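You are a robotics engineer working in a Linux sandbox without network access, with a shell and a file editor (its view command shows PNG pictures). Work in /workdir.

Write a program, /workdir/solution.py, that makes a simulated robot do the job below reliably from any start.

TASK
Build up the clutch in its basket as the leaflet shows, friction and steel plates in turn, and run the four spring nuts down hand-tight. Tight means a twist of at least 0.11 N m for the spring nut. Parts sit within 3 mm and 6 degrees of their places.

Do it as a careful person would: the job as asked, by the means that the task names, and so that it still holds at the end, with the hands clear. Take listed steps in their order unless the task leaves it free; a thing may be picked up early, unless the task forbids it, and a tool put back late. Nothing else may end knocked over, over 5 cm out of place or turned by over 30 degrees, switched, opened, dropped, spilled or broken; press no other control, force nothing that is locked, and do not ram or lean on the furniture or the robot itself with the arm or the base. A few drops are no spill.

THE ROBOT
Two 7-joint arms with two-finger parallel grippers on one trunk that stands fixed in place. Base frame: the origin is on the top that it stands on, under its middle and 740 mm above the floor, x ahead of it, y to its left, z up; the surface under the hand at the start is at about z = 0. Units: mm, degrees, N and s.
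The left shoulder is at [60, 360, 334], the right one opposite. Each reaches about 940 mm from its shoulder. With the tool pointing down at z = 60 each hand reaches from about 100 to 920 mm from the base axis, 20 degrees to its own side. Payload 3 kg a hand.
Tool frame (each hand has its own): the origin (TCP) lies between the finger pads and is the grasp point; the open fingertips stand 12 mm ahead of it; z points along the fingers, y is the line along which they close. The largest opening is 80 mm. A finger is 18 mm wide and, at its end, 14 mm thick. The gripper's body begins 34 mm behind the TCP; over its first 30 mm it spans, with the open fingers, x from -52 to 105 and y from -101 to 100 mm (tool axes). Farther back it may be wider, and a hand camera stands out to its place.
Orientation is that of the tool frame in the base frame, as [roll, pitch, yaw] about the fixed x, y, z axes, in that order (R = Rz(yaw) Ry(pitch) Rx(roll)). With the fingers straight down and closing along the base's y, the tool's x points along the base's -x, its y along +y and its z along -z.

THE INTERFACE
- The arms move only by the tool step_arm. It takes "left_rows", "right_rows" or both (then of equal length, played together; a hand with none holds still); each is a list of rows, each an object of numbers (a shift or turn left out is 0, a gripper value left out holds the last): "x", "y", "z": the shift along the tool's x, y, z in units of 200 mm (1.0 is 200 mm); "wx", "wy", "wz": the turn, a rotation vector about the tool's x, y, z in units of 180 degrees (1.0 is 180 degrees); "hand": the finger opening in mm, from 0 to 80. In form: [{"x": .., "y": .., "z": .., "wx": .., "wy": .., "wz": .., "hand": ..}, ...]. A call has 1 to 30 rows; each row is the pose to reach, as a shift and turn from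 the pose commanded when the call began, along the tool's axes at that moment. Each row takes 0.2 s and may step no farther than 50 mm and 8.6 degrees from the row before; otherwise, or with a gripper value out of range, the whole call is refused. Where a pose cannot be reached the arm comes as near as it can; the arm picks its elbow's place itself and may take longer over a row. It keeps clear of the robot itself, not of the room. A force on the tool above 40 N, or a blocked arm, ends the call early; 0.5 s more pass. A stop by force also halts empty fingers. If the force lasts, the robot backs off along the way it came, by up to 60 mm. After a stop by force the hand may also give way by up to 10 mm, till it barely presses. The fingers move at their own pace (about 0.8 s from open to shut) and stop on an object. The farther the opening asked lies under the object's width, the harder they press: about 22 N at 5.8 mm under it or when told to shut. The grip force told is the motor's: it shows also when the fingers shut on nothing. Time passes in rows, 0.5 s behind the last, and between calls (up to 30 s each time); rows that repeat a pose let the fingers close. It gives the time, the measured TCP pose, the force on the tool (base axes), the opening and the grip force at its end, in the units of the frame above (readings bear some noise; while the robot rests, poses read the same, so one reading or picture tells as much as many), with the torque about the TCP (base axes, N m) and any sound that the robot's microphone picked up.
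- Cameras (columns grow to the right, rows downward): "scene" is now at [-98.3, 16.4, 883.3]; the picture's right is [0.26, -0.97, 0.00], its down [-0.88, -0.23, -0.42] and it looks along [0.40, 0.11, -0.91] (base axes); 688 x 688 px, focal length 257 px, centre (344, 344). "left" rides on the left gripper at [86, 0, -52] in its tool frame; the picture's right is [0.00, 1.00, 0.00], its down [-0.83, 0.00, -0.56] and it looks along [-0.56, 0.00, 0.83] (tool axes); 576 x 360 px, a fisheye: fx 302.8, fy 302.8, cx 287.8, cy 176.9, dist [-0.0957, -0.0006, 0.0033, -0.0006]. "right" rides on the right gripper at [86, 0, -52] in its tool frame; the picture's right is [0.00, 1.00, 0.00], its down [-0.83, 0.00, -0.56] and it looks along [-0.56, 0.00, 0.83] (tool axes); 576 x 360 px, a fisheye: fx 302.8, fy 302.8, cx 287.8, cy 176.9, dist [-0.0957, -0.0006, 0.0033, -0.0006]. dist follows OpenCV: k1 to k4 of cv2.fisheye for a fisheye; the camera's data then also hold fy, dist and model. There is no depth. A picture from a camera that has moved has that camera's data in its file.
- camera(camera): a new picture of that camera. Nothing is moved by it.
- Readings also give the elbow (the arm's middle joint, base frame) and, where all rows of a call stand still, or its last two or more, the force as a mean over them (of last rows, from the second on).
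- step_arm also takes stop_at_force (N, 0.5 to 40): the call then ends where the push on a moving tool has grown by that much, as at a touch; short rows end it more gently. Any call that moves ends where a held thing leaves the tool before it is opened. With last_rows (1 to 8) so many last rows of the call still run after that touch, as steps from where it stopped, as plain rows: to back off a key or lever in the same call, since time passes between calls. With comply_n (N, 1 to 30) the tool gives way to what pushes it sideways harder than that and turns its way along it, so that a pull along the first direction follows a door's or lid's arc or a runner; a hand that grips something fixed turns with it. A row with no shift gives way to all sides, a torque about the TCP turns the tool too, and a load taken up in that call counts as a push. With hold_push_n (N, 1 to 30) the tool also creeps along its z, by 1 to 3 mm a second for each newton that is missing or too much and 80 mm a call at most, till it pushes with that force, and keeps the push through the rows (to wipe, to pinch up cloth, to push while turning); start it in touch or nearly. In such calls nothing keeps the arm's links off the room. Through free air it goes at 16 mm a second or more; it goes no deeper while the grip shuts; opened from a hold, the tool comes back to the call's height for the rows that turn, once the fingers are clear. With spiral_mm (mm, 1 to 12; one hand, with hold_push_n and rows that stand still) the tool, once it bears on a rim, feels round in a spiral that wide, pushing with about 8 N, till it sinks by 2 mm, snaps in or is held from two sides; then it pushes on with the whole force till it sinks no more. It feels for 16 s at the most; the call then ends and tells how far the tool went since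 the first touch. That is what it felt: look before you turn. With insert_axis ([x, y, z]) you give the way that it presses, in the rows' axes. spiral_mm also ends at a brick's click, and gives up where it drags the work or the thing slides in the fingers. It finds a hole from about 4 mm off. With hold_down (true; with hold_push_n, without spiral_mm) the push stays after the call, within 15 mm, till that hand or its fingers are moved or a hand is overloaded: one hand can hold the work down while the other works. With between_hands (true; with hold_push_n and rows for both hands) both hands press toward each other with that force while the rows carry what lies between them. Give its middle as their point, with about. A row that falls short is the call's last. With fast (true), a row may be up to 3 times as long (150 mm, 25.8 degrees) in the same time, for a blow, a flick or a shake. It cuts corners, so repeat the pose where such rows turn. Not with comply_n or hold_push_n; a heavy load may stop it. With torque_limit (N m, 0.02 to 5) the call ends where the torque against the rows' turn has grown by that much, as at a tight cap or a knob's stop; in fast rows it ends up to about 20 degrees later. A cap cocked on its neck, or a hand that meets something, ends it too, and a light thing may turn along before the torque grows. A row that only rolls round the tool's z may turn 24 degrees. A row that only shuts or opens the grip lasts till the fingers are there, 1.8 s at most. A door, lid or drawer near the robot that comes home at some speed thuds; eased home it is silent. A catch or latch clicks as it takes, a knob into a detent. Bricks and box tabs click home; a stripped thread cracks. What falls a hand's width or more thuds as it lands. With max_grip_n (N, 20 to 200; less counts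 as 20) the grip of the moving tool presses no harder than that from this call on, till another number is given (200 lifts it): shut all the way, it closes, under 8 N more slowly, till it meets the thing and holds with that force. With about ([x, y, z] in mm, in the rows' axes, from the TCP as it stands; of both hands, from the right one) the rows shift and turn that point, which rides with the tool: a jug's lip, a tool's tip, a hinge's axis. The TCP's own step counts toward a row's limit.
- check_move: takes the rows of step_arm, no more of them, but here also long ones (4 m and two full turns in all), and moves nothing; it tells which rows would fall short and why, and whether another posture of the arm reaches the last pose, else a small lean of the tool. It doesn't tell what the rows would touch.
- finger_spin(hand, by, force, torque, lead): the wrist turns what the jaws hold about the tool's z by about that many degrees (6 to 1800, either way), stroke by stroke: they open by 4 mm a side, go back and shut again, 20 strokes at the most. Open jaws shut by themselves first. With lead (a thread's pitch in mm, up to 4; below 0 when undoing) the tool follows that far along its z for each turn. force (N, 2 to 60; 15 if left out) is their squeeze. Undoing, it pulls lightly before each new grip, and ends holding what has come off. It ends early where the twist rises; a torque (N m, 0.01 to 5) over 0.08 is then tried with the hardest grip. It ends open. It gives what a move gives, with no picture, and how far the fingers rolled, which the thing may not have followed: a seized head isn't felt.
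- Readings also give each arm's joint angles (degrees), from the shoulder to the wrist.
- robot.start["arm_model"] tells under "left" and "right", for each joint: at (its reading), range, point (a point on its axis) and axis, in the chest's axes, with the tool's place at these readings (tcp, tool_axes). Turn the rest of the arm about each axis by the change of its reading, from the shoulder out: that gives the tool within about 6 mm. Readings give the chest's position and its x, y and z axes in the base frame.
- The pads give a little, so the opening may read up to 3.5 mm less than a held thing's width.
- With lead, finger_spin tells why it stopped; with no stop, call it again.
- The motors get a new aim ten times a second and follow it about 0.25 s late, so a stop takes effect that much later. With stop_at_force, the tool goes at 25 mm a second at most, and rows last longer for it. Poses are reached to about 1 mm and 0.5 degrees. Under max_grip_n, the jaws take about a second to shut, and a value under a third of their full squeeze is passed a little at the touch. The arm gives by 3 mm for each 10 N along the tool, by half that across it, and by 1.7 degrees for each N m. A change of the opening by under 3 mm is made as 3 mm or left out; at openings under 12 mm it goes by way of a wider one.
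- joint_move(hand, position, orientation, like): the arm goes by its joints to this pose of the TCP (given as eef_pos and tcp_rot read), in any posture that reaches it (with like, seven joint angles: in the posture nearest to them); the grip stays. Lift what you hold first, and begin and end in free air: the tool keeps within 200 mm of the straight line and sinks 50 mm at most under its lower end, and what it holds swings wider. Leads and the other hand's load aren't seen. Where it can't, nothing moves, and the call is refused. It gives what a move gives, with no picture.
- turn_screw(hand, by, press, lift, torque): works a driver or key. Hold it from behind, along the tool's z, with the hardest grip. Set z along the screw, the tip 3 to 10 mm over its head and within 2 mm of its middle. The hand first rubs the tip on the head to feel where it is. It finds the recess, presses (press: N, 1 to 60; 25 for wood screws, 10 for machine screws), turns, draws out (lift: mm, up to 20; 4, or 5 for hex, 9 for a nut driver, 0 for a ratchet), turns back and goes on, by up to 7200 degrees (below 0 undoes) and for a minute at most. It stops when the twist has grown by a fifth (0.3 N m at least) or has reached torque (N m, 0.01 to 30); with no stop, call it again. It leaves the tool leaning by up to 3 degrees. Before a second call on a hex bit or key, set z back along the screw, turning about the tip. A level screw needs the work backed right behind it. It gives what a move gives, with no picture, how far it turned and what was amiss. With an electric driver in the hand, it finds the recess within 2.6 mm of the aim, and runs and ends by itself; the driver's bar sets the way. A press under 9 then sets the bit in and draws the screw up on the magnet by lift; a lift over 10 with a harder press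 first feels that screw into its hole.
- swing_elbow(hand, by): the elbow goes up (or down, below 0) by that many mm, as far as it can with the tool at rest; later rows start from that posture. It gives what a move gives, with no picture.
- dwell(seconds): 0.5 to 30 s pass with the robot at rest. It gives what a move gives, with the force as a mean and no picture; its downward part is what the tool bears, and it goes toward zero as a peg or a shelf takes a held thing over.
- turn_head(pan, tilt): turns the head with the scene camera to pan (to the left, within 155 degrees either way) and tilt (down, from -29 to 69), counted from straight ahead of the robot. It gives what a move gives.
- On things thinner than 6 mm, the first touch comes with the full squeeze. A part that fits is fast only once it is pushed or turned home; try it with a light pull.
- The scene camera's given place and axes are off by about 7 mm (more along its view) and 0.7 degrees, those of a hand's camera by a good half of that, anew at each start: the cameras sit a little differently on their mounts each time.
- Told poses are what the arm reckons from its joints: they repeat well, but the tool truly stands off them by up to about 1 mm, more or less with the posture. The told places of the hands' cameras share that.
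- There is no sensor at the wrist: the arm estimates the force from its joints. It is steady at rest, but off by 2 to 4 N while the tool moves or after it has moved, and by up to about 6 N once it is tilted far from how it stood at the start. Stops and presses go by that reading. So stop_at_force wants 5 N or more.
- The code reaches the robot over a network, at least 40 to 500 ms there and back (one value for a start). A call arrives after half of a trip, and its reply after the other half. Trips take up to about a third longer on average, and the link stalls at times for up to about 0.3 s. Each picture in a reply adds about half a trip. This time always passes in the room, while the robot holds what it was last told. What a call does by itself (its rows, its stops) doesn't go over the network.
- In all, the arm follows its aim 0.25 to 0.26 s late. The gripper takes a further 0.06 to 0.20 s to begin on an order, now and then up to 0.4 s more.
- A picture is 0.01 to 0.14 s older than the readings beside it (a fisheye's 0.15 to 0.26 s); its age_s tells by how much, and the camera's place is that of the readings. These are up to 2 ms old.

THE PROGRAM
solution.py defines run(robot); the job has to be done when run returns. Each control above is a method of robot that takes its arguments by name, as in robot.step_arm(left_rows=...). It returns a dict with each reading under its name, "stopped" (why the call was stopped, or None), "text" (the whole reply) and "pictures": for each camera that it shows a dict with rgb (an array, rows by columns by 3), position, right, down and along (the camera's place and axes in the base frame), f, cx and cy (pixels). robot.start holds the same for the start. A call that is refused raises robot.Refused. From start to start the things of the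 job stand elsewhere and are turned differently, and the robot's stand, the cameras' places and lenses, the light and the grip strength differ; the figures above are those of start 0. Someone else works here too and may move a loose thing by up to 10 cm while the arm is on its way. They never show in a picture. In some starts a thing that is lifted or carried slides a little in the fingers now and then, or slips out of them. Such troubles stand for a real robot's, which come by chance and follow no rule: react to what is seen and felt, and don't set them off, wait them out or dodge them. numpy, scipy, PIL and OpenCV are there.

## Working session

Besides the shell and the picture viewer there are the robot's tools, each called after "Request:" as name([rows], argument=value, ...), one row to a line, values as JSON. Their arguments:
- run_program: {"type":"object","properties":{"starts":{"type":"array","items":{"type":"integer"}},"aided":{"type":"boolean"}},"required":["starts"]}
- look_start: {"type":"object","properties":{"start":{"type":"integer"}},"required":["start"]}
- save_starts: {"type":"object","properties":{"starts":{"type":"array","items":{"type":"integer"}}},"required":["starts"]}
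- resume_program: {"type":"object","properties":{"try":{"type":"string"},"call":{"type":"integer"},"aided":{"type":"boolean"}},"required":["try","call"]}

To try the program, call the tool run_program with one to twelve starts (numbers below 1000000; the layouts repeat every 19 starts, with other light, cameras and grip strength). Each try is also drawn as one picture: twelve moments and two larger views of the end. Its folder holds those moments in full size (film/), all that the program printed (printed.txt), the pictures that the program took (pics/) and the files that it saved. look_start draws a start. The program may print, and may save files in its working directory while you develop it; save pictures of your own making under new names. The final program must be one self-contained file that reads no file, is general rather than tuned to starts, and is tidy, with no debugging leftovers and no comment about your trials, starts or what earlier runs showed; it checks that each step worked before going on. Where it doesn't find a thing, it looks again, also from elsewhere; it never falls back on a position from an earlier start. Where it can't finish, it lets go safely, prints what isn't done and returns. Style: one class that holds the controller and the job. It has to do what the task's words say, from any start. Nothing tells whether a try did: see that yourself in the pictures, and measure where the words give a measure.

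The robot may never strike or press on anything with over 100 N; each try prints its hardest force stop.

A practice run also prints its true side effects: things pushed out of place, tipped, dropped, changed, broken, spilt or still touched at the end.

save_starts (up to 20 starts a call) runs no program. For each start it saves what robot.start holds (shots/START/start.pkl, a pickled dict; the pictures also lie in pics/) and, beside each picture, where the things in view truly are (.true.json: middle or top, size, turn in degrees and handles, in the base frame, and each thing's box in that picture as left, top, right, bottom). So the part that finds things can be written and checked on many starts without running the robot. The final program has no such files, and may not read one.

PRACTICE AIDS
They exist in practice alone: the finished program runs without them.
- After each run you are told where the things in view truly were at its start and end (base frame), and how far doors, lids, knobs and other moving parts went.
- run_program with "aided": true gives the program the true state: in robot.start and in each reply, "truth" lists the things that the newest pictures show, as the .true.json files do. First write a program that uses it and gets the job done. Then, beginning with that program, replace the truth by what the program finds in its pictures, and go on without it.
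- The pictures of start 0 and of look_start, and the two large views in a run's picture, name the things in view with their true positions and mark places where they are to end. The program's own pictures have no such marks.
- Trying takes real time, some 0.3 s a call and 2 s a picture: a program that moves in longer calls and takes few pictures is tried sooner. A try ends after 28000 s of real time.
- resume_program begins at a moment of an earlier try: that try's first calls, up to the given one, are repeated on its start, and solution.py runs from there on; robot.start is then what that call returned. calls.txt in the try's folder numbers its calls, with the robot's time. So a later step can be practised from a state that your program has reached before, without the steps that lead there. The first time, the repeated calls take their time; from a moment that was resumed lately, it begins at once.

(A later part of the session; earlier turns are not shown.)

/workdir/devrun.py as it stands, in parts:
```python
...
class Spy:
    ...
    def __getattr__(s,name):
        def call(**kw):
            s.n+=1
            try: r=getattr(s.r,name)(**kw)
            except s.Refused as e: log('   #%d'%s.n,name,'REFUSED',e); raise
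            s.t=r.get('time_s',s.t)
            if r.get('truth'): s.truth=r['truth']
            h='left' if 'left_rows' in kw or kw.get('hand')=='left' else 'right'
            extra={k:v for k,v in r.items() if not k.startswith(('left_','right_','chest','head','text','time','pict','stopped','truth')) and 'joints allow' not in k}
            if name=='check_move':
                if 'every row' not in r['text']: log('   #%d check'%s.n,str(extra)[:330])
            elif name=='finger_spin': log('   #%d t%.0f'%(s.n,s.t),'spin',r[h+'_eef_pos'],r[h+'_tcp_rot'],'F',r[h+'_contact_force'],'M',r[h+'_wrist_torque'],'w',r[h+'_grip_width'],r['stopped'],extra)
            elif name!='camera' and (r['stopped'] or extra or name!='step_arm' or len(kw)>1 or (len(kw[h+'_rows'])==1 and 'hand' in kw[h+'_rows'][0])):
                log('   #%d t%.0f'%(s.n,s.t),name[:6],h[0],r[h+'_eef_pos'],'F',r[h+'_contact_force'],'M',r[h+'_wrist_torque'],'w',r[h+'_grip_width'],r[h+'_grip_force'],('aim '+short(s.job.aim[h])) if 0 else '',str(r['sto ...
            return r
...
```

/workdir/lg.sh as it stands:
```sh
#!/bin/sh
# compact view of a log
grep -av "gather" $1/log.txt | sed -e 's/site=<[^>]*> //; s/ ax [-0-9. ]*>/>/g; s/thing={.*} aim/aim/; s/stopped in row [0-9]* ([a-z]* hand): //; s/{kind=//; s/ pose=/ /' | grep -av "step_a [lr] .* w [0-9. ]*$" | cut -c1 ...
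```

```bash
cd /workdir; sh lg.sh runs/024_start0 260 | awk '/== step 13/{f=1} f' | cut -c1-260
```

```text
== step 13 lifter call 311 t 596 cpu 20
   plan  -> {pose=<260.7 -5.0 21.9 yaw 45.1 tilt 0.0> yaw=45.07 pitch=0 width=70 opening=80 cost=12.86 hand=right aim=fit goal=<282.8 130.3 102.9 yaw 134.8 tilt 0.1>}
   #313 t602 step_a r [260.3, -4.5, 71.9] F [0.7, 1.1, 1.4] M [-0.19, -0.05, 0.25] w 80.1 0.1   {'stops so far': '2, the hardest at 40 N'}
   seen view314 lifter <260.85 -4.75 13.82 yaw 90.1 lean 0.5> share=0.48 range=138.00}
      truth lifter [260.0, -5.0, 14.0] -90.0 0
   #315 t603 step_a r [260.9, -5.3, 51.2] F [-1.4, -0.1, 0.3] M [0.0, -0.18, 0.19] w 80.1 0.0   {'stops so far': '2, the hardest at 40 N'}
   #316 t606 step_a r [261.0, -5.0, 21.5] F [1.7, -1.0, 2.3] M [0.17, 0.2, 0.37] w 80.1 0.0   {'stops so far': '2, the hardest at 40 N'}
   lower right -> -0.18
   #317 t607 step_a r [261.0, -5.0, 21.6] F [1.9, -1.1, 2.2] M [0.2, 0.23, 0.36] w 69.3 21.8   {'stops so far': '2, the hardest at 40 N'}
   measure_hold  -> <-0.1 -0.6 7.8 yaw -45.0 tilt 0.5>
   pick  -> True
   #319 t609 step_a r [260.8, -4.1, 45.6] F [-0.4, -0.6, -0.3] M [-0.14, -0.07, 0.25] w 69.3 21.1   {'stops so far': '2, the hardest at 40 N'}
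   #320 t613 step_a r [283.0, 130.8, 128.4] F [1.1, -0.2, -0.5] M [-0.11, 0.07, 0.18] w 69.3 21.8   {'stops so far': '2, the hardest at 40 N'}
   #321 t615 step_a r [282.5, 130.0, 121.8] F [0.3, 0.4, -0.3] M [-0.21, -0.11, 0.14] w 69.3 21.9   {'stops so far': '2, the hardest at 40 N'}
   sight view322 moved [ 0.7 -0.8  0.2 -0.3 -0.2 -0. ] <283.56 129.67 114.29 yaw 179.8 lean 0.1> [0.48 0.58 0.3 ] site 282.7 130.1 0.5 0.0 hub 0.1 0.1 -0.2
      truth lifter [283.0, 130.0, 114.0] 0.0 0
   #323 t618 step_a r [282.2, 130.7, 102.6] F [0.2, 0.0, 1.7] M [-0.02, -0.12, 0.35] w 69.3 21.8  FORCE {'stops so far': '2, the hardest at 40 N'}
   lower right -> 2.79
   insert right -> True
   #324 t620 step_a r [282.2, 130.7, 102.5] F [0.3, 0.2, 0.8] M [-0.02, -0.14, 0.36] w 80.1 0.2   {'stops so far': '2, the hardest at 40 N'}
   #325 t621 step_a r [281.9, 130.5, 135.0] F [0.6, -0.3, -0.7] M [0.26, 0.07, 0.04] w 80.1 0.1   {'stops so far': '2, the hardest at 40 N'}
   sight view326 moved [ 0.7 -0.2  0.1 -0.   0.3  0.1] <283.48 130.00 94.90 yaw -0.0 lean 0.3> [0.47 0.56 0.38] site 282.6 130.1 0.3 0.1 hub 0.0 0.1 -0.2
      truth lifter [283.0, 130.0, 95.0] 0.0 0
   check_seat right -> True
== step 14 nut call 326 t 621 cpu 21
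   plan  -> {pose=<310.8 -242.3 30.7 yaw 44.8 tilt 18.0> yaw=44.81 pitch=18 width=16 opening=29 cost=7.39 hand=right aim=stand goal=<461.1 -188.7 30.7 yaw 90.0 tilt 18.0>}
   #328 t627 step_a r [310.4, -242.0, 81.8] F [-0.5, 1.6, 0.8] M [-0.25, -0.13, 0.15] w 38.1 0.0   {'stops so far': '2, the hardest at 40 N'}
   seen view329 nut <309.78 -242.99 16.16 yaw -1.2 lean 0.3> share=0.59 range=154.14}
      truth nut [309.0, -243.0, 17.0] -23.0 0
   #330 t629 step_a r [310.3, -241.9, 59.9] F [1.1, -1.3, 0.8] M [0.27, 0.08, 0.2] w 29.1 0.0   {'stops so far': '2, the hardest at 40 N'}
   #331 t631 step_a r [311.0, -242.5, 30.6] F [-0.6, -0.6, -1.5] M [-0.27, -0.14, 0.28] w 29.1 0.1   {'stops so far': '2, the hardest at 40 N'}
   lower right -> 0.29
   #332 t632 step_a r [310.9, -242.5, 30.6] F [-0.5, -0.7, -1.4] M [-0.25, -0.13, 0.26] w 14.7 22.7   {'stops so far': '2, the hardest at 40 N'}
   measure_hold  -> <-4.1 -0.6 14.6 yaw 44.5 tilt 19.1>
   pick  -> True
   #334 t634 step_a r [310.0, -242.8, 51.3] F [-0.6, 0.5, -0.5] M [-0.27, -0.07, 0.1] w 14.7 22.4   {'stops so far': '2, the hardest at 40 N'}
   #335 t637 step_a r [461.3, -189.2, 44.7] F [-1.0, -0.2, -0.2] M [-0.04, -0.18, 0.22] w 14.7 22.1   {'stops so far': '2, the hardest at 40 N'}
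   #336 t639 step_a r [461.5, -188.7, 30.7] F [0.2, -0.2, 2.2] M [0.15, 0.06, 0.17] w 14.7 22.1   {'stops so far': '2, the hardest at 40 N'}
   lower right -> 0.51
   #337 t640 step_a r [461.5, -188.7, 30.5] F [0.3, -0.2, 2.2] M [0.12, 0.07, 0.18] w 36.6 0.0   {'stops so far': '2, the hardest at 40 N'}
   #338 t642 step_a r [461.0, -188.7, 80.5] F [0.3, -0.1, 0.5] M [-0.17, -0.03, -0.02] w 36.6 0.0   {'stops so far': '2, the hardest at 40 N'}
   seen view339 nut <462.40 -190.14 16.16 yaw 0.2 lean 0.3> share=0.63 range=153.21}
      truth nut [462.0, -190.0, 17.0] 22.0 0
== step 14 nut call 339 t 642 cpu 22
   plan  -> {pose=<462.4 -190.1 28.1 yaw 60.2 tilt 0.0> yaw=60.20 pitch=0 width=16 opening=29 cost=6.90 hand=right aim=fit goal=<300.9 148.6 114.1 yaw 135.1 tilt 0.3>}
   #341 t646 step_a r [462.7, -190.2, 77.8] F [-0.9, -0.3, 0.7] M [-0.02, -0.07, 0.17] w 28.8 0.1   {'stops so far': '2, the hardest at 40 N'}
   seen view342 nut <462.46 -190.27 16.05 yaw 0.2 lean 0.2> share=0.67 range=141.02}
      truth nut [462.0, -190.0, 17.0] 22.0 0
   #343 t648 step_a r [462.6, -189.5, 57.6] F [-0.8, 0.2, 0.9] M [-0.09, -0.16, 0.27] w 28.8 0.1   {'stops so far': '2, the hardest at 40 N'}
   #344 t651 step_a r [462.5, -190.1, 29.1] F [-0.4, 0.1, 0.7] M [-0.23, -0.32, 0.31] w 28.8 0.2   {'stops so far': '2, the hardest at 40 N'}
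   lower right -> 1.08
   #345 t652 step_a r [462.6, -190.3, 28.2] F [0.1, 0.6, 0.6] M [-0.22, -0.21, 0.38] w 15.3 21.7   {'stops so far': '2, the hardest at 40 N'}
   measure_hold  -> <-0.1 -0.4 11.7 yaw 59.9 tilt 1.1>
   pick  -> True
   #347 t653 step_a r [462.0, -190.3, 40.0] F [-0.7, 0.7, -0.2] M [-0.03, -0.07, 0.04] w 15.3 21.4   {'stops so far': '2, the hardest at 40 N'}
   #348 t657 step_a r [300.9, 147.8, 136.7] F [0.5, 0.4, -0.1] M [0.02, -0.03, 0.22] w 15.3 22.1   {'stops so far': '2, the hardest at 40 N'}
   #349 t659 step_a r [300.4, 148.6, 129.0] F [-0.3, -0.7, 0.3] M [0.05, 0.03, 0.2] w 15.3 22.4   {'stops so far': '2, the hardest at 40 N'}
   sight view350 moved [ 0.2 -0.2 -0.4  0.2 -0.   0. ] <300.88 148.72 116.88 yaw 75.2 lean 1.0> [0.42 0.55 0.34 0.54] site 282.9 130.0 0.5 0.1 hub -0.0 0.2 -0.3 lifter 0.9 -0.2 -0.6
      truth nut [301.0, 148.0, 118.0] 97.0 1
   #351 t661 step_a r [300.4, 148.8, 120.0] F [-3.3, 2.1, 1.7] M [-0.21, -0.36, 0.25] w 15.3 21.9   {'stops so far': '2, the hardest at 40 N'}
   lower right -> 1.28
   insert right -> True
   #352 t701 spin [301.0, 147.9, 117.5] [-179.2, 1.3, 134.4] F [0.2, 0.5, 0.9] M [-0.16, 0.04, 0.14] w 25.2 None {'stops so far': '2, the hardest at 40 N', 'fingers rolled': 720.0, 'strokes': 5}
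   #353 t750 spin [301.0, 148.0, 115.8] [-179.3, 1.3, 134.1] F [1.0, -1.0, 0.2] M [0.15, 0.18, 0.18] w 25.2 None {'stops so far': '2, the hardest at 40 N', 'fingers rolled': 720.0, 'strokes': 5}
   #354 t799 spin [300.4, 148.7, 114.0] [-178.9, 1.2, 133.6] F [-1.0, -0.6, 0.4] M [-0.07, 0.01, 0.03] w 25.2 None {'stops so far': '2, the hardest at 40 N', 'fingers rolled': 720.0, 'strokes': 5}
   #355 t821 spin [300.3, 148.8, 113.8] [178.7, -1.3, -39.1] F [-0.8, 0.3, 2.3] M [0.06, -0.34, -0.02] w 25.2 the twist at the wrist rose to the torque asked for {'stops so far': '2, the hardest at 40 N', 'fingers rolled': 34.0, 'strokes': 2}
   #356 t830 spin [300.4, 147.9, 113.6] [-177.9, 0.2, 171.2] F [-0.6, -0.9, 0.6] M [0.0, -0.05, 0.04] w 25.2 None {'stops so far': '2, the hardest at 40 N', 'fingers rolled': 150.0, 'strokes': 2}
   tighten right -> 2194.00
   #357 t832 step_a r [300.4, 147.9, 113.6] F [-0.6, -0.7, 0.7] M [-0.02, -0.03, 0.04] w 29.4 0.1   {'stops so far': '2, the hardest at 40 N'}
   #358 t834 step_a r [299.9, 147.7, 143.6] F [-2.3, 0.2, 0.0] M [-0.15, -0.44, 0.05] w 29.4 0.0   {'stops so far': '2, the hardest at 40 N'}
   sight view359 moved [ 0.1 -0.8  0.1 -0.7 -0.3 -0. ] <301.37 147.76 102.19 yaw -0.2 lean 0.7> [0.49 0.5  0.43 0.44] site 283.1 130.1 0.2 0.1 hub -0.1 0.2 -1.0 lifter -0.0 -0.4 -0.9
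      truth nut [301.0, 148.0, 102.0] 87.0 0
   check_seat right -> True
== step 15 nut call 359 t 834 cpu 23
   plan  -> {pose=<274.4 -245.1 31.1 yaw 29.5 tilt 30.0> yaw=389.47 pitch=30 width=16 opening=29 cost=12.95 hand=right aim=stand goal=<462.0 -188.3 31.4 yaw 60.0 tilt 30.0>}
   #361 t839 step_a r [273.9, -245.5, 79.4] F [1.3, 0.9, 0.5] M [-0.08, 0.09, 0.23] w 44.4 0.2   {'stops so far': '2, the hardest at 40 N'}
   seen view362 nut <272.82 -245.98 16.40 yaw -0.3 lean 0.4> share=0.63 range=157.35}
      truth nut [272.0, -246.0, 17.0] 116.0 0
   #363 t841 step_a r [273.9, -245.5, 60.9] F [-0.1, -0.3, 0.8] M [-0.01, -0.11, 0.16] w 29.4 0.1   {'stops so far': '2, the hardest at 40 N'}
   #364 t843 step_a r [274.5, -245.2, 30.9] F [1.5, 0.1, 1.7] M [0.08, -0.04, 0.27] w 29.4 0.1   {'stops so far': '2, the hardest at 40 N'}
   lower right -> -0.34
   #365 t845 step_a r [274.5, -245.2, 31.0] F [1.6, 0.0, 1.8] M [0.09, -0.04, 0.27] w 15.0 22.2   {'stops so far': '2, the hardest at 40 N'}
   measure_hold  -> <-6.6 -0.4 14.1 yaw 27.0 tilt 31.4>
   pick  -> True
   #367 t846 step_a r [273.7, -245.2, 51.6] F [0.1, -1.2, -0.5] M [0.08, -0.01, 0.08] w 15.0 22.0   {'stops so far': '2, the hardest at 40 N'}
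   #368 t849 step_a r [462.7, -188.1, 46.1] F [0.6, -1.1, -0.6] M [-0.11, 0.16, 0.25] w 15.0 22.3   {'stops so far': '2, the hardest at 40 N'}
   #369 t851 step_a r [461.6, -188.5, 31.2] F [0.4, -0.5, 0.9] M [0.02, -0.05, 0.31] w 15.0 21.8   {'stops so far': '2, the hardest at 40 N'}
   lower right -> 0.31
   #370 t852 step_a r [461.6, -188.5, 31.2] F [0.4, -0.4, 0.3] M [0.01, -0.06, 0.31] w 36.9 0.1   {'stops so far': '2, the hardest at 40 N'}
   #371 t854 step_a r [461.6, -188.9, 80.8] F [-0.1, -1.6, -0.4] M [0.07, -0.07, -0.04] w 36.9 0.1   {'stops so far': '2, the hardest at 40 N'}
   seen view372 nut <461.78 -190.58 16.33 yaw -0.4 lean 0.3> share=0.62 range=158.32}
      truth nut [461.0, -190.0, 17.0] 146.0 0
== step 15 nut call 372 t 854 cpu 24
   plan  -> {pose=<461.8 -190.6 28.3 yaw 74.6 tilt 0.0> yaw=74.61 pitch=0 width=16 opening=29 cost=7.19 hand=right aim=fit goal=<264.3 112.2 114.1 yaw 135.1 tilt 0.3>}
   #374 t858 step_a r [461.6, -190.5, 78.6] F [0.1, 0.4, 0.2] M [-0.03, 0.04, -0.02] w 28.8 0.2   {'stops so far': '2, the hardest at 40 N'}
   seen view375 nut <461.72 -190.36 16.09 yaw -0.7 lean 0.1> share=0.74 range=142.04}
      truth nut [461.0, -190.0, 17.0] 146.0 0
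   #376 t860 step_a r [461.9, -190.0, 58.0] F [0.2, -0.4, 1.8] M [-0.07, 0.14, 0.17] w 28.8 0.2   {'stops so far': '2, the hardest at 40 N'}
   #377 t862 step_a r [462.1, -190.7, 27.8] F [0.0, -0.5, 2.2] M [0.0, 0.03, 0.28] w 28.8 0.0   {'stops so far': '2, the hardest at 40 N'}
   lower right -> -0.28
   #378 t864 step_a r [462.0, -190.8, 27.8] F [0.1, -1.4, 1.5] M [0.13, -0.04, 0.29] w 15.0 22.6   {'stops so far': '2, the hardest at 40 N'}
   measure_hold  -> <-0.5 -0.7 11.4 yaw 75.2 tilt 0.7>
   pick  -> True
   #380 t865 step_a r [462.1, -189.9, 40.3] F [-0.3, 0.2, -0.4] M [-0.11, -0.04, 0.04] w 15.0 22.3   {'stops so far': '2, the hardest at 40 N'}
   #381 t869 step_a r [263.3, 111.7, 135.1] F [-0.9, 0.1, 1.6] M [0.08, -0.16, 0.21] w 14.7 21.5   {'stops so far': '2, the hardest at 40 N'}
   #382 t870 step_a r [264.3, 111.9, 128.2] F [-0.1, 0.4, 1.8] M [0.1, -0.17, 0.21] w 14.7 21.8   {'stops so far': '2, the hardest at 40 N'}
   sight view383 moved [ 0.1 -0.3 -0.6 -0.1 -0.2 -0. ] <264.65 112.40 116.21 yaw 59.9 lean 0.4> [0.4  0.57 0.44 0.39] site 282.8 130.0 0.2 0.0 hub -0.1 0.1 -1.0 lifter 0.3 -0.4 -0.8
      truth nut [301.0, 148.0, 102.0] 87.0 0
   #384 t873 step_a r [263.2, 111.7, 120.2] F [-1.2, -0.9, 5.5] M [-0.13, 0.03, 0.33] w 14.7 22.1   {'stops so far': '2, the hardest at 40 N'}
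   lower right -> 1.60
   insert right -> True
   #385 t920 spin [263.9, 111.0, 117.4] [179.3, -0.6, -45.4] F [0.2, 0.3, -0.1] M [-0.13, 0.1, 0.21] w 25.2 None {'stops so far': '2, the hardest at 40 N', 'fingers rolled': 720.0, 'strokes': 6}
   #386 t968 spin [264.4, 111.5, 115.0] [179.3, -1.1, -45.6] F [-0.1, 0.9, 0.1] M [-0.26, -0.01, -0.08] w 25.2 None {'stops so far': '2, the hardest at 40 N', 'fingers rolled': 720.0, 'strokes': 6}
   #387 t1017 spin [262.8, 112.2, 112.5] [-178.6, 0.0, -164.9] F [0.2, 0.7, 0.1] M [-0.32, 0.01, 0.09] w 24.9 None {'stops so far': '2, the hardest at 40 N', 'fingers rolled': 720.0, 'strokes': 7}
   #388 t1070 spin [263.0, 112.2, 112.4] [179.9, -1.4, -70.9] F [-0.6, -0.3, 0.1] M [0.08, 0.07, 0.11] w 25.2 the twist at the wrist rose to the torque asked for {'stops so far': '2, the hardest at 40 N', 'fingers rolled': 253.0, 'strokes': 7}
   #389 t1086 spin [263.1, 112.3, 112.3] [-179.2, 0.1, -163.0] F [0.6, 0.6, 1.0] M [-0.02, -0.14, 0.11] w 25.2 the twist at the wrist rose to the torque asked for {'stops so far': '2, the hardest at 40 N', 'fingers rolled': 83.0, 'strokes': 3}
   #390 t1103 spin [263.2, 112.3, 112.2] [-179.5, 0.6, 167.2] F [-1.2, 0.3, 1.6] M [-0.09, -0.27, 0.32] w 24.9 None {'stops so far': '2, the hardest at 40 N', 'fingers rolled': 150.0, 'strokes': 2}
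   tighten right -> 2496.00
   #391 t1104 step_a r [263.2, 112.3, 112.2] F [0.1, -0.2, -0.1] M [0.06, -0.09, 0.29] w 29.1 0.1   {'stops so far': '2, the hardest at 40 N'}
   #392 t1106 step_a r [262.5, 112.6, 142.6] F [0.7, 0.7, -0.8] M [-0.14, -0.02, 0.02] w 29.1 0.0   {'stops so far': '2, the hardest at 40 N'}
   sight view393 moved [-0.2  0.3  0.4  0.7 -1.5  0.1] <263.79 112.34 102.50 yaw -0.8 lean 1.7> [0.57 0.38 0.34 0.43] site 282.6 130.1 0.4 0.1 hub -0.2 0.1 -1.3 lifter 0.3 -0.4 -1.2
      truth nut [301.0, 148.0, 102.0] 87.0 0
   check_seat right -> True
== step 16 nut call 393 t 1106 cpu 26
   park right [ 52.  13.  14. 134.  -7.  34.  85.]
   #394 t1113 step_a r [450.3, -449.7, 349.8] F [1.2, 1.4, 0.4] M [-0.09, 0.07, 0.07] w 29.1 0.2   {'stops so far': '2, the hardest at 40 N'}
   #395 t1114 joint_ r [449.8, -449.8, 349.8] F [0.8, 0.7, 0.9] M [-0.03, -0.01, 0.11] w 29.1 0.1   {'stops so far': '2, the hardest at 40 N'}
   plan  -> {pose=<234.0 -234.1 28.4 yaw -104.9 tilt 0.0> yaw=255.06 pitch=0 width=16 opening=29 cost=14.01 hand=left aim=stand goal=<461.1 -189.8 28.5 yaw -90.0 tilt 0.0>}
   #397 t1121 step_a l [439.0, -68.9, 151.5] F [0.3, -1.2, -1.1] M [0.12, 0.13, 0.04] w 29.4 0.0   {'stops so far': '2, the hardest at 40 N'}
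   #398 t1124 step_a l [234.7, -233.7, 76.4] F [1.5, -1.6, -0.7] M [0.14, 0.23, 0.07] w 29.4 0.0   {'stops so far': '2, the hardest at 40 N'}
   seen view399 nut <234.89 -233.74 16.18 yaw 0.5 lean 0.2> share=0.66 range=144.13}
      truth nut [301.0, 148.0, 102.0] 87.0 0
   #400 t1126 step_a l [235.4, -233.5, 57.6] F [0.8, -1.4, 0.4] M [0.18, 0.05, 0.19] w 29.4 0.1   {'stops so far': '2, the hardest at 40 N'}
   #401 t1128 step_a l [234.7, -233.5, 27.7] F [1.5, -1.2, -1.0] M [0.17, 0.16, 0.17] w 29.4 0.0   {'stops so far': '2, the hardest at 40 N'}
   lower left -> -0.46
   #402 t1130 step_a l [234.6, -233.5, 27.7] F [1.4, -1.0, -1.1] M [0.15, 0.14, 0.17] w 15.3 21.9   {'stops so far': '2, the hardest at 40 N'}
   measure_hold  -> <-0.6 0.7 12.1 yaw -105.6 tilt 0.5>
   pick  -> True
   #404 t1131 step_a l [235.4, -233.5, 41.0] F [0.4, -1.3, -0.7] M [0.17, 0.01, -0.05] w 15.3 21.6   {'stops so far': '2, the hardest at 40 N'}
   #405 t1134 step_a l [461.1, -189.8, 42.0] F [1.1, -0.9, -0.5] M [0.15, 0.13, 0.02] w 15.3 21.9   {'stops so far': '2, the hardest at 40 N'}
   #406 t1137 step_a l [460.7, -189.8, 27.8] F [0.6, -0.5, -0.4] M [0.08, 0.11, 0.08] w 15.3 22.1   {'stops so far': '2, the hardest at 40 N'}
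< truncated lines 143-166 >
...}
   sight view424 moved [ 0.1 -0.3 -0.1 -0.  -0.2  0. ] <264.18 149.83 116.37 yaw 75.6 lean 0.4> [0.38 0.57 0.37 0.42] site 283.0 130.2 0.3 0.1 hub -0.0 0.2 -1.3 lifter 0.6 -0.4 -1.3
      truth nut [301.0, 148.0, 102.0] 87.0 0
   #425 t1171 step_a r [264.8, 148.7, 120.1] F [-1.4, 0.7, 2.7] M [0.03, -0.18, 0.27] w 15.3 22.0   {'stops so far': '2, the hardest at 40 N'}
   lower right -> 1.36
   insert right -> True
   #426 t1213 spin [264.1, 149.4, 118.7] [-179.2, 0.1, 134.5] F [-0.1, -0.4, -0.5] M [0.02, -0.18, 0.16] w 25.2 None {'stops so far': '2, the hardest at 40 N', 'fingers rolled': 720.0, 'strokes': 5}
   #427 t1262 spin [264.3, 149.4, 116.5] [-178.9, -0.1, 134.5] F [0.8, -0.4, 1.1] M [0.07, 0.11, 0.22] w 25.2 None {'stops so far': '2, the hardest at 40 N', 'fingers rolled': 720.0, 'strokes': 5}
   #428 t1310 spin [263.9, 149.9, 116.0] [-178.5, -0.4, 134.0] F [1.5, 1.0, 0.7] M [0.07, 0.01, 0.11] w 24.9 None {'stops so far': '2, the hardest at 40 N', 'fingers rolled': 720.0, 'strokes': 5}
   #429 t1329 spin [264.4, 150.1, 116.3] [178.5, 0.2, -55.6] F [0.3, 0.1, -0.5] M [-0.19, 0.11, -0.05] w 24.9 the twist at the wrist rose to the torque asked for {'stops so far': '2, the hardest at 40 N', 'fingers rolled': 2.0, 'strokes': 2}
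   #430 t1339 spin [265.0, 149.2, 116.4] [-178.8, -1.0, 154.2] F [0.3, 0.7, 0.7] M [-0.12, -0.13, 0.09] w 24.9 None {'stops so far': '2, the hardest at 40 N', 'fingers rolled': 150.0, 'strokes': 2}
   tighten right -> 2162.00
   #431 t1340 step_a r [265.0, 149.3, 116.4] F [0.3, 1.4, 0.7] M [-0.09, -0.15, 0.08] w 28.8 0.1   {'stops so far': '2, the hardest at 40 N'}
   #432 t1342 step_a r [265.1, 148.9, 146.2] F [-0.7, 1.7, 0.1] M [-0.24, -0.11, 0.04] w 29.1 0.1   {'stops so far': '2, the hardest at 40 N'}
   sight view433 moved [-1.   0.   0.9 -0.4 -0.9  0. ] <263.96 149.08 103.02 yaw -1.1 lean 1.0> [0.44 0.48 0.28 0.35] site 282.7 130.0 0.2 0.0 hub -0.1 0.1 -1.3 lifter 0.3 -0.3 -1.4
      truth nut [301.0, 148.0, 102.0] 88.0 0
   check_seat right -> True
== step 17 nut call 433 t 1342 cpu 27
   park right [ 62.  17.   6. 127.  -1.  38.  94.]
   #434 t1349 step_a r [449.1, -449.7, 351.1] F [0.8, -0.2, 0.0] M [0.07, 0.04, 0.23] w 29.1 0.0   {'stops so far': '2, the hardest at 40 N'}
   #435 t1351 joint_ r [449.6, -449.8, 349.9] F [0.2, -1.1, 0.0] M [0.15, 0.03, 0.32] w 29.1 0.1   {'stops so far': '2, the hardest at 40 N'}
   plan  -> {pose=<292.1 -308.9 19.1 yaw -91.9 tilt 0.0> yaw=268.05 pitch=0 width=16 opening=29 cost=14.16 hand=left aim=stand goal=<461.1 -189.8 28.5 yaw -90.0 tilt 0.0>}
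   #437 t1358 step_a l [550.5, -11.7, 290.0] F [1.0, 0.3, 0.0] M [0.05, 0.12, 0.25] w 29.1 0.0   {'stops so far': '2, the hardest at 40 N'}
   #438 t1362 step_a l [292.1, -308.1, 66.5] F [2.8, -1.0, -0.5] M [0.22, 0.29, -0.07] w 29.1 0.1   {'stops so far': '2, the hardest at 40 N'}
   seen view439 nut <291.80 -308.57 7.42 yaw 0.7 lean 0.2> share=0.36 range=143.45}
      truth nut [301.0, 148.0, 102.0] 88.0 0
   #440 t1364 step_a l [292.0, -307.7, 48.4] F [1.1, -1.9, -1.7] M [0.3, 0.21, 0.13] w 29.1 0.1   {'stops so far': '2, the hardest at 40 N'}
   #441 t1366 step_a l [291.4, -308.8, 18.8] F [1.4, -0.6, 0.7] M [0.06, 0.19, 0.14] w 29.1 0.0   {'stops so far': '2, the hardest at 40 N'}
   lower left -> -0.60
   #442 t1367 step_a l [291.4, -308.7, 18.7] F [1.6, -0.7, 0.5] M [0.06, 0.21, 0.13] w 15.0 22.2   {'stops so far': '2, the hardest at 40 N'}
   measure_hold  -> <-0.2 0.3 11.7 yaw -92.8 tilt 0.3>
   pick  -> True
   #444 t1369 step_a l [291.6, -308.2, 39.3] F [0.6, -0.4, 0.2] M [0.05, 0.04, -0.05] w 15.0 22.0   {'stops so far': '2, the hardest at 40 N'}
   #445 t1372 step_a l [460.8, -189.6, 43.3] F [1.9, -1.5, -0.9] M [0.22, 0.43, 0.1] w 15.0 21.9   {'stops so far': '2, the hardest at 40 N'}
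   #446 t1374 step_a l [461.8, -189.6, 27.7] F [0.9, -1.7, 0.1] M [0.21, 0.03, 0.2] w 15.0 21.8   {'stops so far': '2, the hardest at 40 N'}
   lower left -> -0.30
   #447 t1375 step_a l [461.7, -189.6, 27.7] F [0.9, -1.6, 0.3] M [0.2, 0.03, 0.19] w 37.2 0.0   {'stops so far': '2, the hardest at 40 N'}
   #448 t1377 step_a l [461.3, -189.2, 77.7] F [0.9, -0.5, -0.9] M [0.04, 0.08, -0.07] w 37.2 0.0   {'stops so far': '2, the hardest at 40 N'}
   seen view449 nut <462.15 -189.53 16.01 yaw -0.6 lean 0.2> share=0.63 range=145.35}
      truth nut [301.0, 148.0, 102.0] 88.0 0
== step 17 nut call 449 t 1377 cpu 28
   park left [ 28.  47.  30.  94. -31.  47. -18.]
   #450 t1379 step_a l [461.7, -189.1, 176.7] F [1.7, -1.8, -0.5] M [0.15, 0.15, -0.05] w 37.2 0.0   {'stops so far': '2, the hardest at 40 N'}
   #451 t1386 step_a l [493.6, 518.2, 346.8] F [2.6, -0.8, -0.4] M [0.1, 0.23, -0.04] w 37.2 0.0   {'stops so far': '2, the hardest at 40 N'}
   #452 t1388 step_a l [403.2, 598.2, 400.9] F [1.5, -1.2, -1.4] M [0.38, 0.14, -0.02] w 37.2 0.0   {'stops so far': '2, the hardest at 40 N'}
   #453 t1390 joint_ l [401.4, 598.6, 399.9] F [-0.4, -1.7, 0.5] M [0.32, 0.01, 0.04] w 37.2 0.1   {'stops so far': '2, the hardest at 40 N'}
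   plan  -> {pose=<462.1 -189.5 28.0 yaw 74.4 tilt 0.0> yaw=74.43 pitch=0 width=16 opening=29 cost=7.14 hand=right aim=fit goal=<300.7 111.4 114.1 yaw 135.1 tilt 0.2>}
   #455 t1394 step_a r [461.2, -190.4, 77.1] F [1.5, -0.7, 1.2] M [0.14, 0.03, 0.21] w 29.1 0.0   {'stops so far': '2, the hardest at 40 N'}
   seen view456 nut <462.45 -189.59 16.11 yaw 0.1 lean 0.2> share=0.68 range=141.74}
      truth nut [462.0, -190.0, 17.0] -28.0 0
   #457 t1395 step_a r [462.5, -190.1, 57.5] F [2.5, -0.2, 1.6] M [-0.04, 0.16, 0.42] w 29.1 0.1   {'stops so far': '2, the hardest at 40 N'}
   #458 t1398 step_a r [462.5, -190.1, 28.0] F [0.4, -0.6, 1.2] M [0.03, -0.2, 0.27] w 29.1 0.1   {'stops so far': '2, the hardest at 40 N'}
   lower right -> -0.08
   #459 t1399 step_a r [462.6, -189.9, 28.1] F [-0.7, 0.3, 1.2] M [-0.05, -0.27, 0.19] w 15.3 22.3   {'stops so far': '2, the hardest at 40 N'}
   measure_hold  -> <-0.5 -0.6 11.9 yaw 74.5 tilt 0.5>
   pick  -> True
   #461 t1400 step_a r [462.3, -189.9, 40.3] F [0.9, -0.8, 0.1] M [0.18, -0.06, -0.13] w 15.3 22.2   {'stops so far': '2, the hardest at 40 N'}
   #462 t1404 step_a r [301.2, 111.4, 134.8] F [1.9, 0.0, 1.0] M [0.19, -0.03, 0.14] w 15.3 22.8   {'stops so far': '2, the hardest at 40 N'}
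   #463 t1406 step_a r [301.4, 111.7, 128.6] F [-0.4, 0.1, 1.5] M [0.04, -0.2, 0.11] w 15.3 22.5   {'stops so far': '2, the hardest at 40 N'}
   sight view464 moved [ 0.2 -0.5 -0.2  0.   0.2 -0. ] <301.65 111.99 116.50 yaw 60.3 lean 0.6> [0.38 0.48 0.21 0.51] site 283.3 129.9 0.2 0.0 hub -0.1 0.1 -1.5 lifter 0.4 -0.3 -1.1
      truth nut [301.0, 148.0, 102.0] 88.0 0
   #465 t1408 step_a r [300.9, 111.0, 120.0] F [-1.5, -1.8, 4.3] M [0.06, -0.12, 0.24] w 15.3 21.6   {'stops so far': '2, the hardest at 40 N'}
   lower right -> 1.30
   insert right -> True
   #466 t1456 spin [300.8, 111.6, 117.5] [-179.9, -0.6, -45.0] F [0.4, -1.0, 0.0] M [0.06, 0.12, 0.12] w 25.2 None {'stops so far': '2, the hardest at 40 N', 'fingers rolled': 720.0, 'strokes': 6}
   #467 t1504 spin [300.7, 112.3, 116.0] [-179.1, -0.1, -45.5] F [0.5, -0.8, -0.2] M [0.02, -0.12, 0.14] w 25.2 None {'stops so far': '2, the hardest at 40 N', 'fingers rolled': 720.0, 'strokes': 6}
   #468 t1552 spin [301.1, 111.7, 114.2] [-178.8, 0.3, -45.7] F [0.8, 0.2, -0.3] M [-0.22, -0.15, 0.23] w 25.2 None {'stops so far': '2, the hardest at 40 N', 'fingers rolled': 720.0, 'strokes': 6}
   #469 t1584 spin [299.8, 111.9, 114.1] [-179.8, 0.6, -64.5] F [0.6, 0.7, 1.2] M [0.04, -0.27, 0.24] w 25.2 the twist at the wrist rose to the torque asked for {'stops so far': '2, the hardest at 40 N', 'fingers rolled': 175.0, 'strokes': 5}
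   #470 t1600 spin [300.0, 111.5, 114.2] [-179.7, 0.6, -65.6] F [1.0, -1.2, 0.8] M [0.24, 0.07, -0.05] w 25.2 the twist at the wrist rose to the torque asked for {'stops so far': '2, the hardest at 40 N', 'fingers rolled': 60.0, 'strokes': 2}
   #471 t1609 spin [299.6, 111.7, 113.7] [179.4, -0.4, 144.6] F [0.8, 0.5, -0.3] M [-0.18, -0.07, 0.04] w 25.2 None {'stops so far': '2, the hardest at 40 N', 'fingers rolled': 150.0, 'strokes': 2}
   tighten right -> 2395.00
   #472 t1610 step_a r [299.6, 111.7, 113.6] F [0.7, 0.6, -0.2] M [-0.21, -0.08, 0.02] w 29.4 0.1   {'stops so far': '2, the hardest at 40 N'}
   #473 t1612 step_a r [299.5, 111.2, 144.5] F [1.7, -0.5, 1.0] M [0.12, 0.1, 0.08] w 29.4 0.0   {'stops so far': '2, the hardest at 40 N'}
   sight view474 moved [ 0.5 -0.7 -0.8 -0.6 -1.2  0. ] <301.62 110.49 101.26 yaw -1.4 lean 1.4> [0.57 0.56 0.15 0.46] site 283.3 129.9 0.3 -0.0 hub 0.0 0.1 -1.6 lifter 0.0 -0.2 -1.7
      truth nut [301.0, 148.0, 102.0] 87.0 0
   check_seat right -> True
== step 18 bearing call 474 t 1612 cpu 29
   park right [ 54.  14.   9. 132.  -3.  34. 101.]
   #475 t1618 step_a r [449.1, -450.2, 350.3] F [0.6, 0.6, 1.6] M [0.0, 0.15, 0.13] w 29.4 0.0   {'stops so far': '2, the hardest at 40 N'}
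   #476 t1620 joint_ r [449.6, -450.0, 350.5] F [-0.1, -0.1, 0.9] M [-0.07, -0.09, 0.25] w 29.4 0.0   {'stops so far': '2, the hardest at 40 N'}
   plan  -> {pose=<321.6 -99.2 23.3 yaw -74.8 tilt 0.0> yaw=285.17 pitch=0 width=26 opening=39 cost=14.35 hand=left aim=fit goal=<282.3 130.0 109.1 yaw -89.9 tilt 0.1>}
   #478 t1627 step_a l [320.8, -99.6, 73.3] F [0.8, -0.9, -0.4] M [0.14, 0.29, 0.03] w 40.2 0.1   {'stops so far': '2, the hardest at 40 N'}
   #479 t1629 step_a l [321.2, -99.2, 73.3] F [1.9, -0.7, 0.5] M [0.15, 0.29, 0.02] w 40.2 0.1   {'stops so far': '2, the hardest at 40 N'}
   seen view480 bearing <321.99 -98.91 13.26 yaw 0.0 lean 0.1> share=0.42 range=143.89}
      truth bearing [321.0, -99.0, 14.0] -180.0 0
   #481 t1631 step_a l [321.5, -98.5, 52.9] F [0.8, -0.9, -0.1] M [-0.03, 0.12, 0.11] w 40.2 0.0   {'stops so far': '2, the hardest at 40 N'}
   #482 t1633 step_a l [321.6, -98.9, 23.8] F [1.9, 0.1, -1.7] M [-0.02, 0.2, 0.06] w 40.2 0.1   {'stops so far': '2, the hardest at 40 N'}
   lower left -> 0.47
   #483 t1634 step_a l [321.7, -98.8, 23.8] F [2.7, -0.4, -0.1] M [0.04, 0.25, 0.05] w 24.6 22.1   {'stops so far': '2, the hardest at 40 N'}
   measure_hold  -> <-0.9 0.6 11.1 yaw -74.4 tilt 0.4>
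   pick  -> True
   #485 t1636 step_a l [321.2, -98.5, 44.2] F [1.1, -0.5, -0.9] M [0.12, 0.09, -0.06] w 24.6 22.0   {'stops so far': '2, the hardest at 40 N'}
   #486 t1639 step_a l [282.1, 129.8, 130.9] F [3.4, -0.6, -1.4] M [0.11, 0.47, 0.08] w 24.6 22.3   {'stops so far': '2, the hardest at 40 N'}
   #487 t1640 step_a l [282.6, 129.9, 123.6] F [0.8, -0.9, 0.5] M [0.12, 0.05, 0.09] w 24.6 22.2   {'stops so far': '2, the hardest at 40 N'}
   sight view488 moved [ 0.  -0.3 -0.6  1.5 -0.   0. ] <283.26 128.76 111.88 yaw -15.9 lean 1.2> [0.41 0.54 0.01 0.41] site 282.9 130.3 -0.2 -0.2 hub 0.0 0.0 -1.7 lifter 0.2 -0.2 -1.4
      truth bearing [283.0, 130.0, 113.0] 165.0 0
   #489 t1643 step_a l [282.6, 130.7, 112.2] F [1.3, 0.5, 0.0] M [-0.13, 0.17, 0.11] w 24.6 21.7  FORCE {'stops so far': '2, the hardest at 40 N'}
   lower left -> 3.10
   insert left -> True
   #490 t1644 step_a l [282.3, 131.6, 112.0] F [1.4, 0.6, -0.5] M [-0.09, 0.21, 0.06] w 38.7 0.1   {'stops so far': '2, the hardest at 40 N'}
   #491 t1646 step_a l [282.4, 130.6, 142.0] F [2.2, -0.2, -0.3] M [0.03, 0.24, -0.09] w 38.7 0.0   {'stops so far': '2, the hardest at 40 N'}
   sight view492 moved [-0.1 -0.2 -0.2  1.6 -1.1 -0.1] <283.05 129.90 98.78 yaw -1.7 lean 1.9> [0.38 0.54 0.01 0.38] site 282.9 130.1 -0.4 -0.1 hub 0.0 0.1 -1.7 lifter 0.3 -0.0 -1.0
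      truth bearing [283.0, 130.0, 100.0] 166.0 0
   check_seat left -> True
== step 19 pin call 492 t 1646 cpu 30
   park left [ 12. -20.  42. 170.  30.  28. -65.]
   #493 t1652 step_a l [400.1, 599.5, 398.7] F [2.2, -0.6, -1.3] M [0.01, 0.19, -0.03] w 38.7 0.0   {'stops so far': '2, the hardest at 40 N'}
   #494 t1654 joint_ l [400.7, 598.3, 400.1] F [2.1, -1.3, -0.8] M [0.14, 0.31, -0.01] w 38.7 0.0   {'stops so far': '2, the hardest at 40 N'}
   plan  -> {pose=<353.0 -54.9 30.5 yaw 74.6 tilt 0.0> yaw=74.62 pitch=0 width=16 opening=29 cost=7.99 hand=right aim=fit goal=<283.5 129.7 117.0 yaw 90.1 tilt 0.2>}
   #496 t1658 step_a r [352.7, -54.6, 79.9] F [-1.0, 1.4, 0.7] M [-0.14, -0.2, 0.23] w 29.4 0.1   {'stops so far': '2, the hardest at 40 N'}
   seen view497 pin <353.20 -54.78 18.10 yaw -1.0 lean 0.3> share=0.54 range=141.30}
      truth pin [352.0, -55.0, 18.0] -16.0 0
   #498 t1660 step_a r [353.8, -54.6, 60.2] F [-0.8, -1.4, 0.9] M [0.03, -0.28, 0.34] w 29.4 0.0   {'stops so far': '2, the hardest at 40 N'}
   #499 t1663 step_a r [353.3, -54.5, 29.7] F [0.2, 0.1, 1.8] M [0.0, -0.03, 0.17] w 29.4 0.1   {'stops so far': '2, the hardest at 40 N'}
   lower right -> -0.55
   #500 t1664 step_a r [353.3, -54.5, 29.8] F [0.3, -0.1, 2.0] M [0.0, -0.03, 0.16] w 15.0 21.9   {'stops so far': '2, the hardest at 40 N'}
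   measure_hold  -> <-0.2 -0.7 11.9 yaw 75.6 tilt 0.9>
   pick  -> True
   #502 t1666 step_a r [353.3, -55.2, 42.5] F [0.0, -0.5, -0.9] M [-0.14, -0.1, -0.2] w 15.0 21.8   {'stops so far': '2, the hardest at 40 N'}
   #503 t1668 step_a r [283.0, 129.6, 137.0] F [-0.9, -0.8, 1.0] M [0.25, 0.09, 0.24] w 15.0 21.6   {'stops so far': '2, the hardest at 40 N'}
   #504 t1670 step_a r [282.9, 129.3, 129.7] F [0.6, 0.1, 0.1] M [0.1, -0.07, 0.13] w 15.0 22.2   {'stops so far': '2, the hardest at 40 N'}
   sight view505 moved [ 0.3  0.1 -0.3 -0.2  0.   0. ] <283.91 129.59 117.47 yaw 14.5 lean 0.6> [0.46 0.5  0.02 0.31 0.32] site 283.0 129.9 0.4 -0.0 hub 0.0 0.0 -1.5 lifter 0.4 0.2 -0.6
      truth pin [283.0, 129.0, 118.0] 0.0 0
   #506 t1673 step_a r [282.2, 131.0, 117.1] F [-0.6, -1.7, 5.6] M [0.11, 0.1, 0.24] w 15.0 21.8   {'stops so far': '2, the hardest at 40 N'}
   lower right -> 2.57
   insert right -> True
   #507 t1674 step_a r [282.2, 131.1, 117.0] F [-0.2, -0.5, 0.1] M [0.15, 0.09, 0.23] w 28.8 0.1   {'stops so far': '2, the hardest at 40 N'}
   #508 t1676 step_a r [282.6, 130.5, 144.8] F [0.8, -0.5, -0.8] M [0.23, -0.04, 0.15] w 28.8 0.1   {'stops so far': '2, the hardest at 40 N'}
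   sight view509 moved [-0.1  0.4  0.4  0.6 -0.   0.1] <283.20 130.79 105.20 yaw -1.5 lean 0.6> [0.6  0.49 0.01 0.31 0.39] site 283.3 129.8 0.5 -0.0 hub 0.0 0.1 -1.5 lifter 0.6 0.2 -0.7
      truth pin [282.0, 131.0, 105.0] 0.0 0
   check_seat right -> True
   park right [ 35.  18.  30. 129. -15.  37. -14.]
   #510 t1683 step_a r [449.3, -450.0, 350.1] F [1.9, 0.2, -1.3] M [0.06, 0.29, 0.17] w 28.8 0.0   {'stops so far': '2, the hardest at 40 N'}
   #511 t1684 joint_ r [449.3, -450.0, 350.1] F [2.0, 0.3, 0.3] M [0.01, 0.27, 0.12] w 28.8 0.0   {'stops so far': '2, the hardest at 40 N'}
END [('thrust washer', [283.0, 130.0, 45.0], -95.0, 0), ('clutch hub', [283.0, 130.0, 75.0], 179.0, 0), ('friction plate', [283.0, 130.0, 61.0], -90.0, 0), ('steel plate', [283.0, 131.0, 54.0], -90.0, 0), ('friction plate', [283.0, 130.0, 56.0], -90.0, 0), ('s
```

View /workdir/runs/024_start0/film.png

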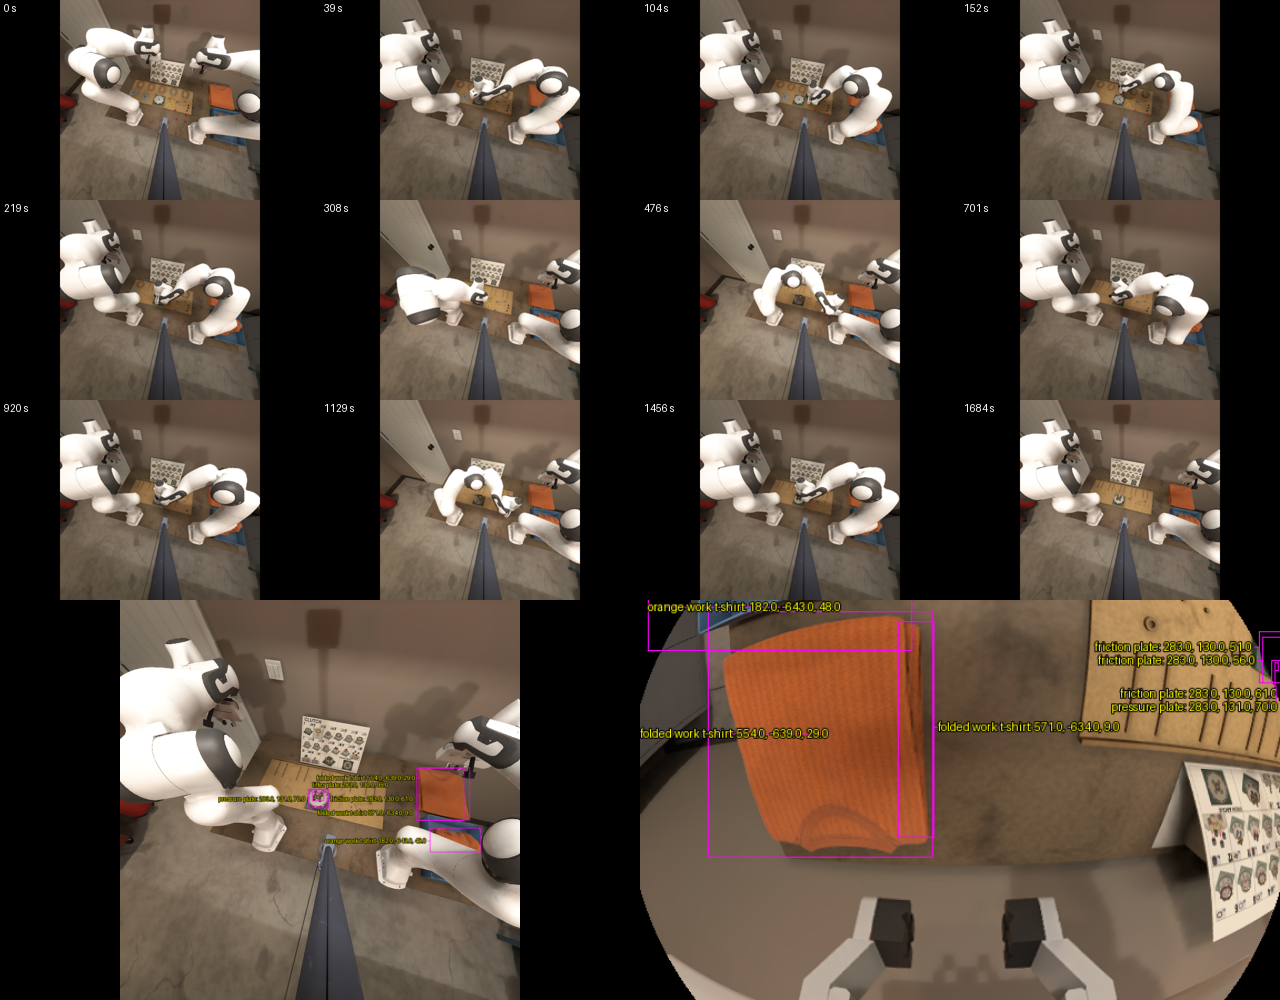

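```bash
cd /workdir; sed -i "s/and 'joints allow' not in k}/and 'joints allow' not in k and k!='stops so far'}/" devrun.py
for s in 0 3 7 11; do sed -i "s/ {'stops so far': '[^']*'}//; s/'stops so far': '[^']*', //" runs/024_start$s/log.txt; done
for s in 0 7 11; do echo S$s; grep -an -B4 -A5 "40 N\|above\|blocked\|overload" runs/024_start$s/log.txt | cut -c1-330 | head -30; done
```

```text
S0
99-      truth steel plate [284.0, 129.0, 77.0] -90.0 0
100-   #93 t194 step_a r [281.9, 130.9, 74.2] F [-0.1, 0.5, 1.8] M [-0.27, -0.08, 0.21] w 51.6 0.1  stopped in row 8 (right hand): FORCE 
101-   lower right -> 2.70
102-   insert right -> True
103:   #94 t195 step_a r [281.8, 130.6, 74.2] F [-1.3, 1.0, 0.9] M [-0.08, -0.27, 0.2] w 36.9 0.3  stopped in row 1 (right hand): the force on the tool passed its limit at 40 N (the readings are from after the stop); the commanded pose is now the measured one
104-   #95 t198 step_a r [281.8, 130.8, 134.9] F [0.4, 1.7, -0.2] M [-0.33, -0.03, 0.05] w 36.6 0.1  
105-   sight view96 moved [-0.3 -0.  -0.1  1.3  0.2 -0.1] <282.89 130.02 53.51 yaw 0.1 lean 1.3 ax 0.00 -0.02> [0.37 0.49 0.35] site 282.6 129.7 0.3 0.0 hub 0.3 -0.0 0.3
106-      truth steel plate [282.0, 130.0, 54.0] -89.0 0
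107-   check_seat right -> True
108-== step 5 friction plate call 96 t 198 cpu 10
--
147-      truth steel plate [284.0, 130.0, 78.0] -90.0 0
148-   #123 t251 step_a r [281.9, 130.4, 74.3] F [0.1, -2.3, 6.9] M [0.0, 0.15, 0.36] w 51.6 0.0  
149-   lower right -> 2.80
150-   insert right -> True
151:   #124 t252 step_a r [282.3, 130.7, 74.2] F [-1.0, 0.4, 1.9] M [-0.26, -0.2, 0.38] w 36.6 0.1  stopped in row 1 (right hand): the force on the tool passed its limit at 40 N (the readings are from after the stop); the commanded pose is now the measured one
152-   #125 t254 step_a r [281.5, 131.3, 136.1] F [-0.6, -0.4, 1.3] M [-0.09, -0.18, 0.03] w 36.6 0.0  
153-   sight view126 moved [-0.3  0.1  0.   0.4  0.2  0.5] <282.67 130.37 58.42 yaw 0.8 lean 0.4 ax 0.00 -0.01> [0.4  0.51 0.35] site 282.6 130.0 -0.0 0.0 hub 0.4 0.5 -0.2
154-      truth steel plate [282.0, 130.0, 58.0] -89.0 0
155-   check_seat right -> True
156-== step 7 friction plate call 126 t 254 cpu 11
S7
80-      truth friction plate [233.0, 130.0, 78.0] -90.0 0
81-   #82 t203 step_a r [232.5, 130.8, 74.4] F [-0.6, -0.8, 0.8] M [0.07, -0.08, -0.03] w 58.2 0.1  stopped in row 8 (right hand): FORCE 
82-   lower right -> 2.90
83-   insert right -> True
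84:   #83 t204 step_a r [232.5, 130.7, 74.4] F [0.2, 1.3, 0.6] M [-0.14, 0.01, -0.15] w 41.4 0.1  stopped in row 1 (right hand): the force on the tool passed its limit at 40 N (the readings are from after the stop); the commanded pose is now the measured one
85-   #84 t207 step_a r [232.2, 131.1, 134.5] F [1.0, -0.4, -0.2] M [-0.01, -0.01, 0.01] w 41.5 0.1  
86-   sight view85 moved [ 0.2  0.4  0.7 -0.1  0.  -0. ] <233.16 130.08 51.83 yaw -0.3 lean 0.1 ax 0.00 0.00> [0.54 0.55 0.36] site 233.0 129.7 0.2 -0.2 hub 0.2 0.3 -0.2
87-      truth friction plate [232.0, 130.0, 52.0] -90.0 0
88-   check_seat right -> True
89-== step 4 steel plate call 85 t 207 cpu 9
S11
119-      truth friction plate [281.0, 130.0, 78.0] -90.0 0
120-   #110 t244 step_a l [282.1, 130.2, 74.0] F [1.0, -0.3, -0.3] M [0.05, -0.07, 0.04] w 58.2 0.0  stopped in row 8 (left hand): FORCE 
121-   lower left -> 2.50
122-   insert left -> True
123:   #111 t246 step_a l [282.2, 130.2, 74.0] F [1.3, -0.2, 0.2] M [-0.03, 0.12, 0.02] w 42.3 0.0  stopped in row 1 (left hand): the force on the tool passed its limit at 40 N (the readings are from after the stop); the commanded pose is now the measured one
124-   #112 t248 step_a l [281.2, 130.1, 134.9] F [0.1, 0.0, -1.9] M [-0.04, 0.03, -0.16] w 42.3 0.1  
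125-   sight view113 moved [ 0.4  0.8  0.4  0.1 -0.2  0.8] <281.91 130.76 56.37 yaw 0.6 lean 0.2 ax -0.00 -0.00> [0.51 0.52 0.36] site 281.7 130.1 -0.2 -0.1 hub 0.2 0.2 -0.9
126-      truth friction plate [282.0, 131.0, 56.0] -89.0 0
127-   check_seat left -> True
128-== step 6 steel plate call 113 t 248 cpu 12
```

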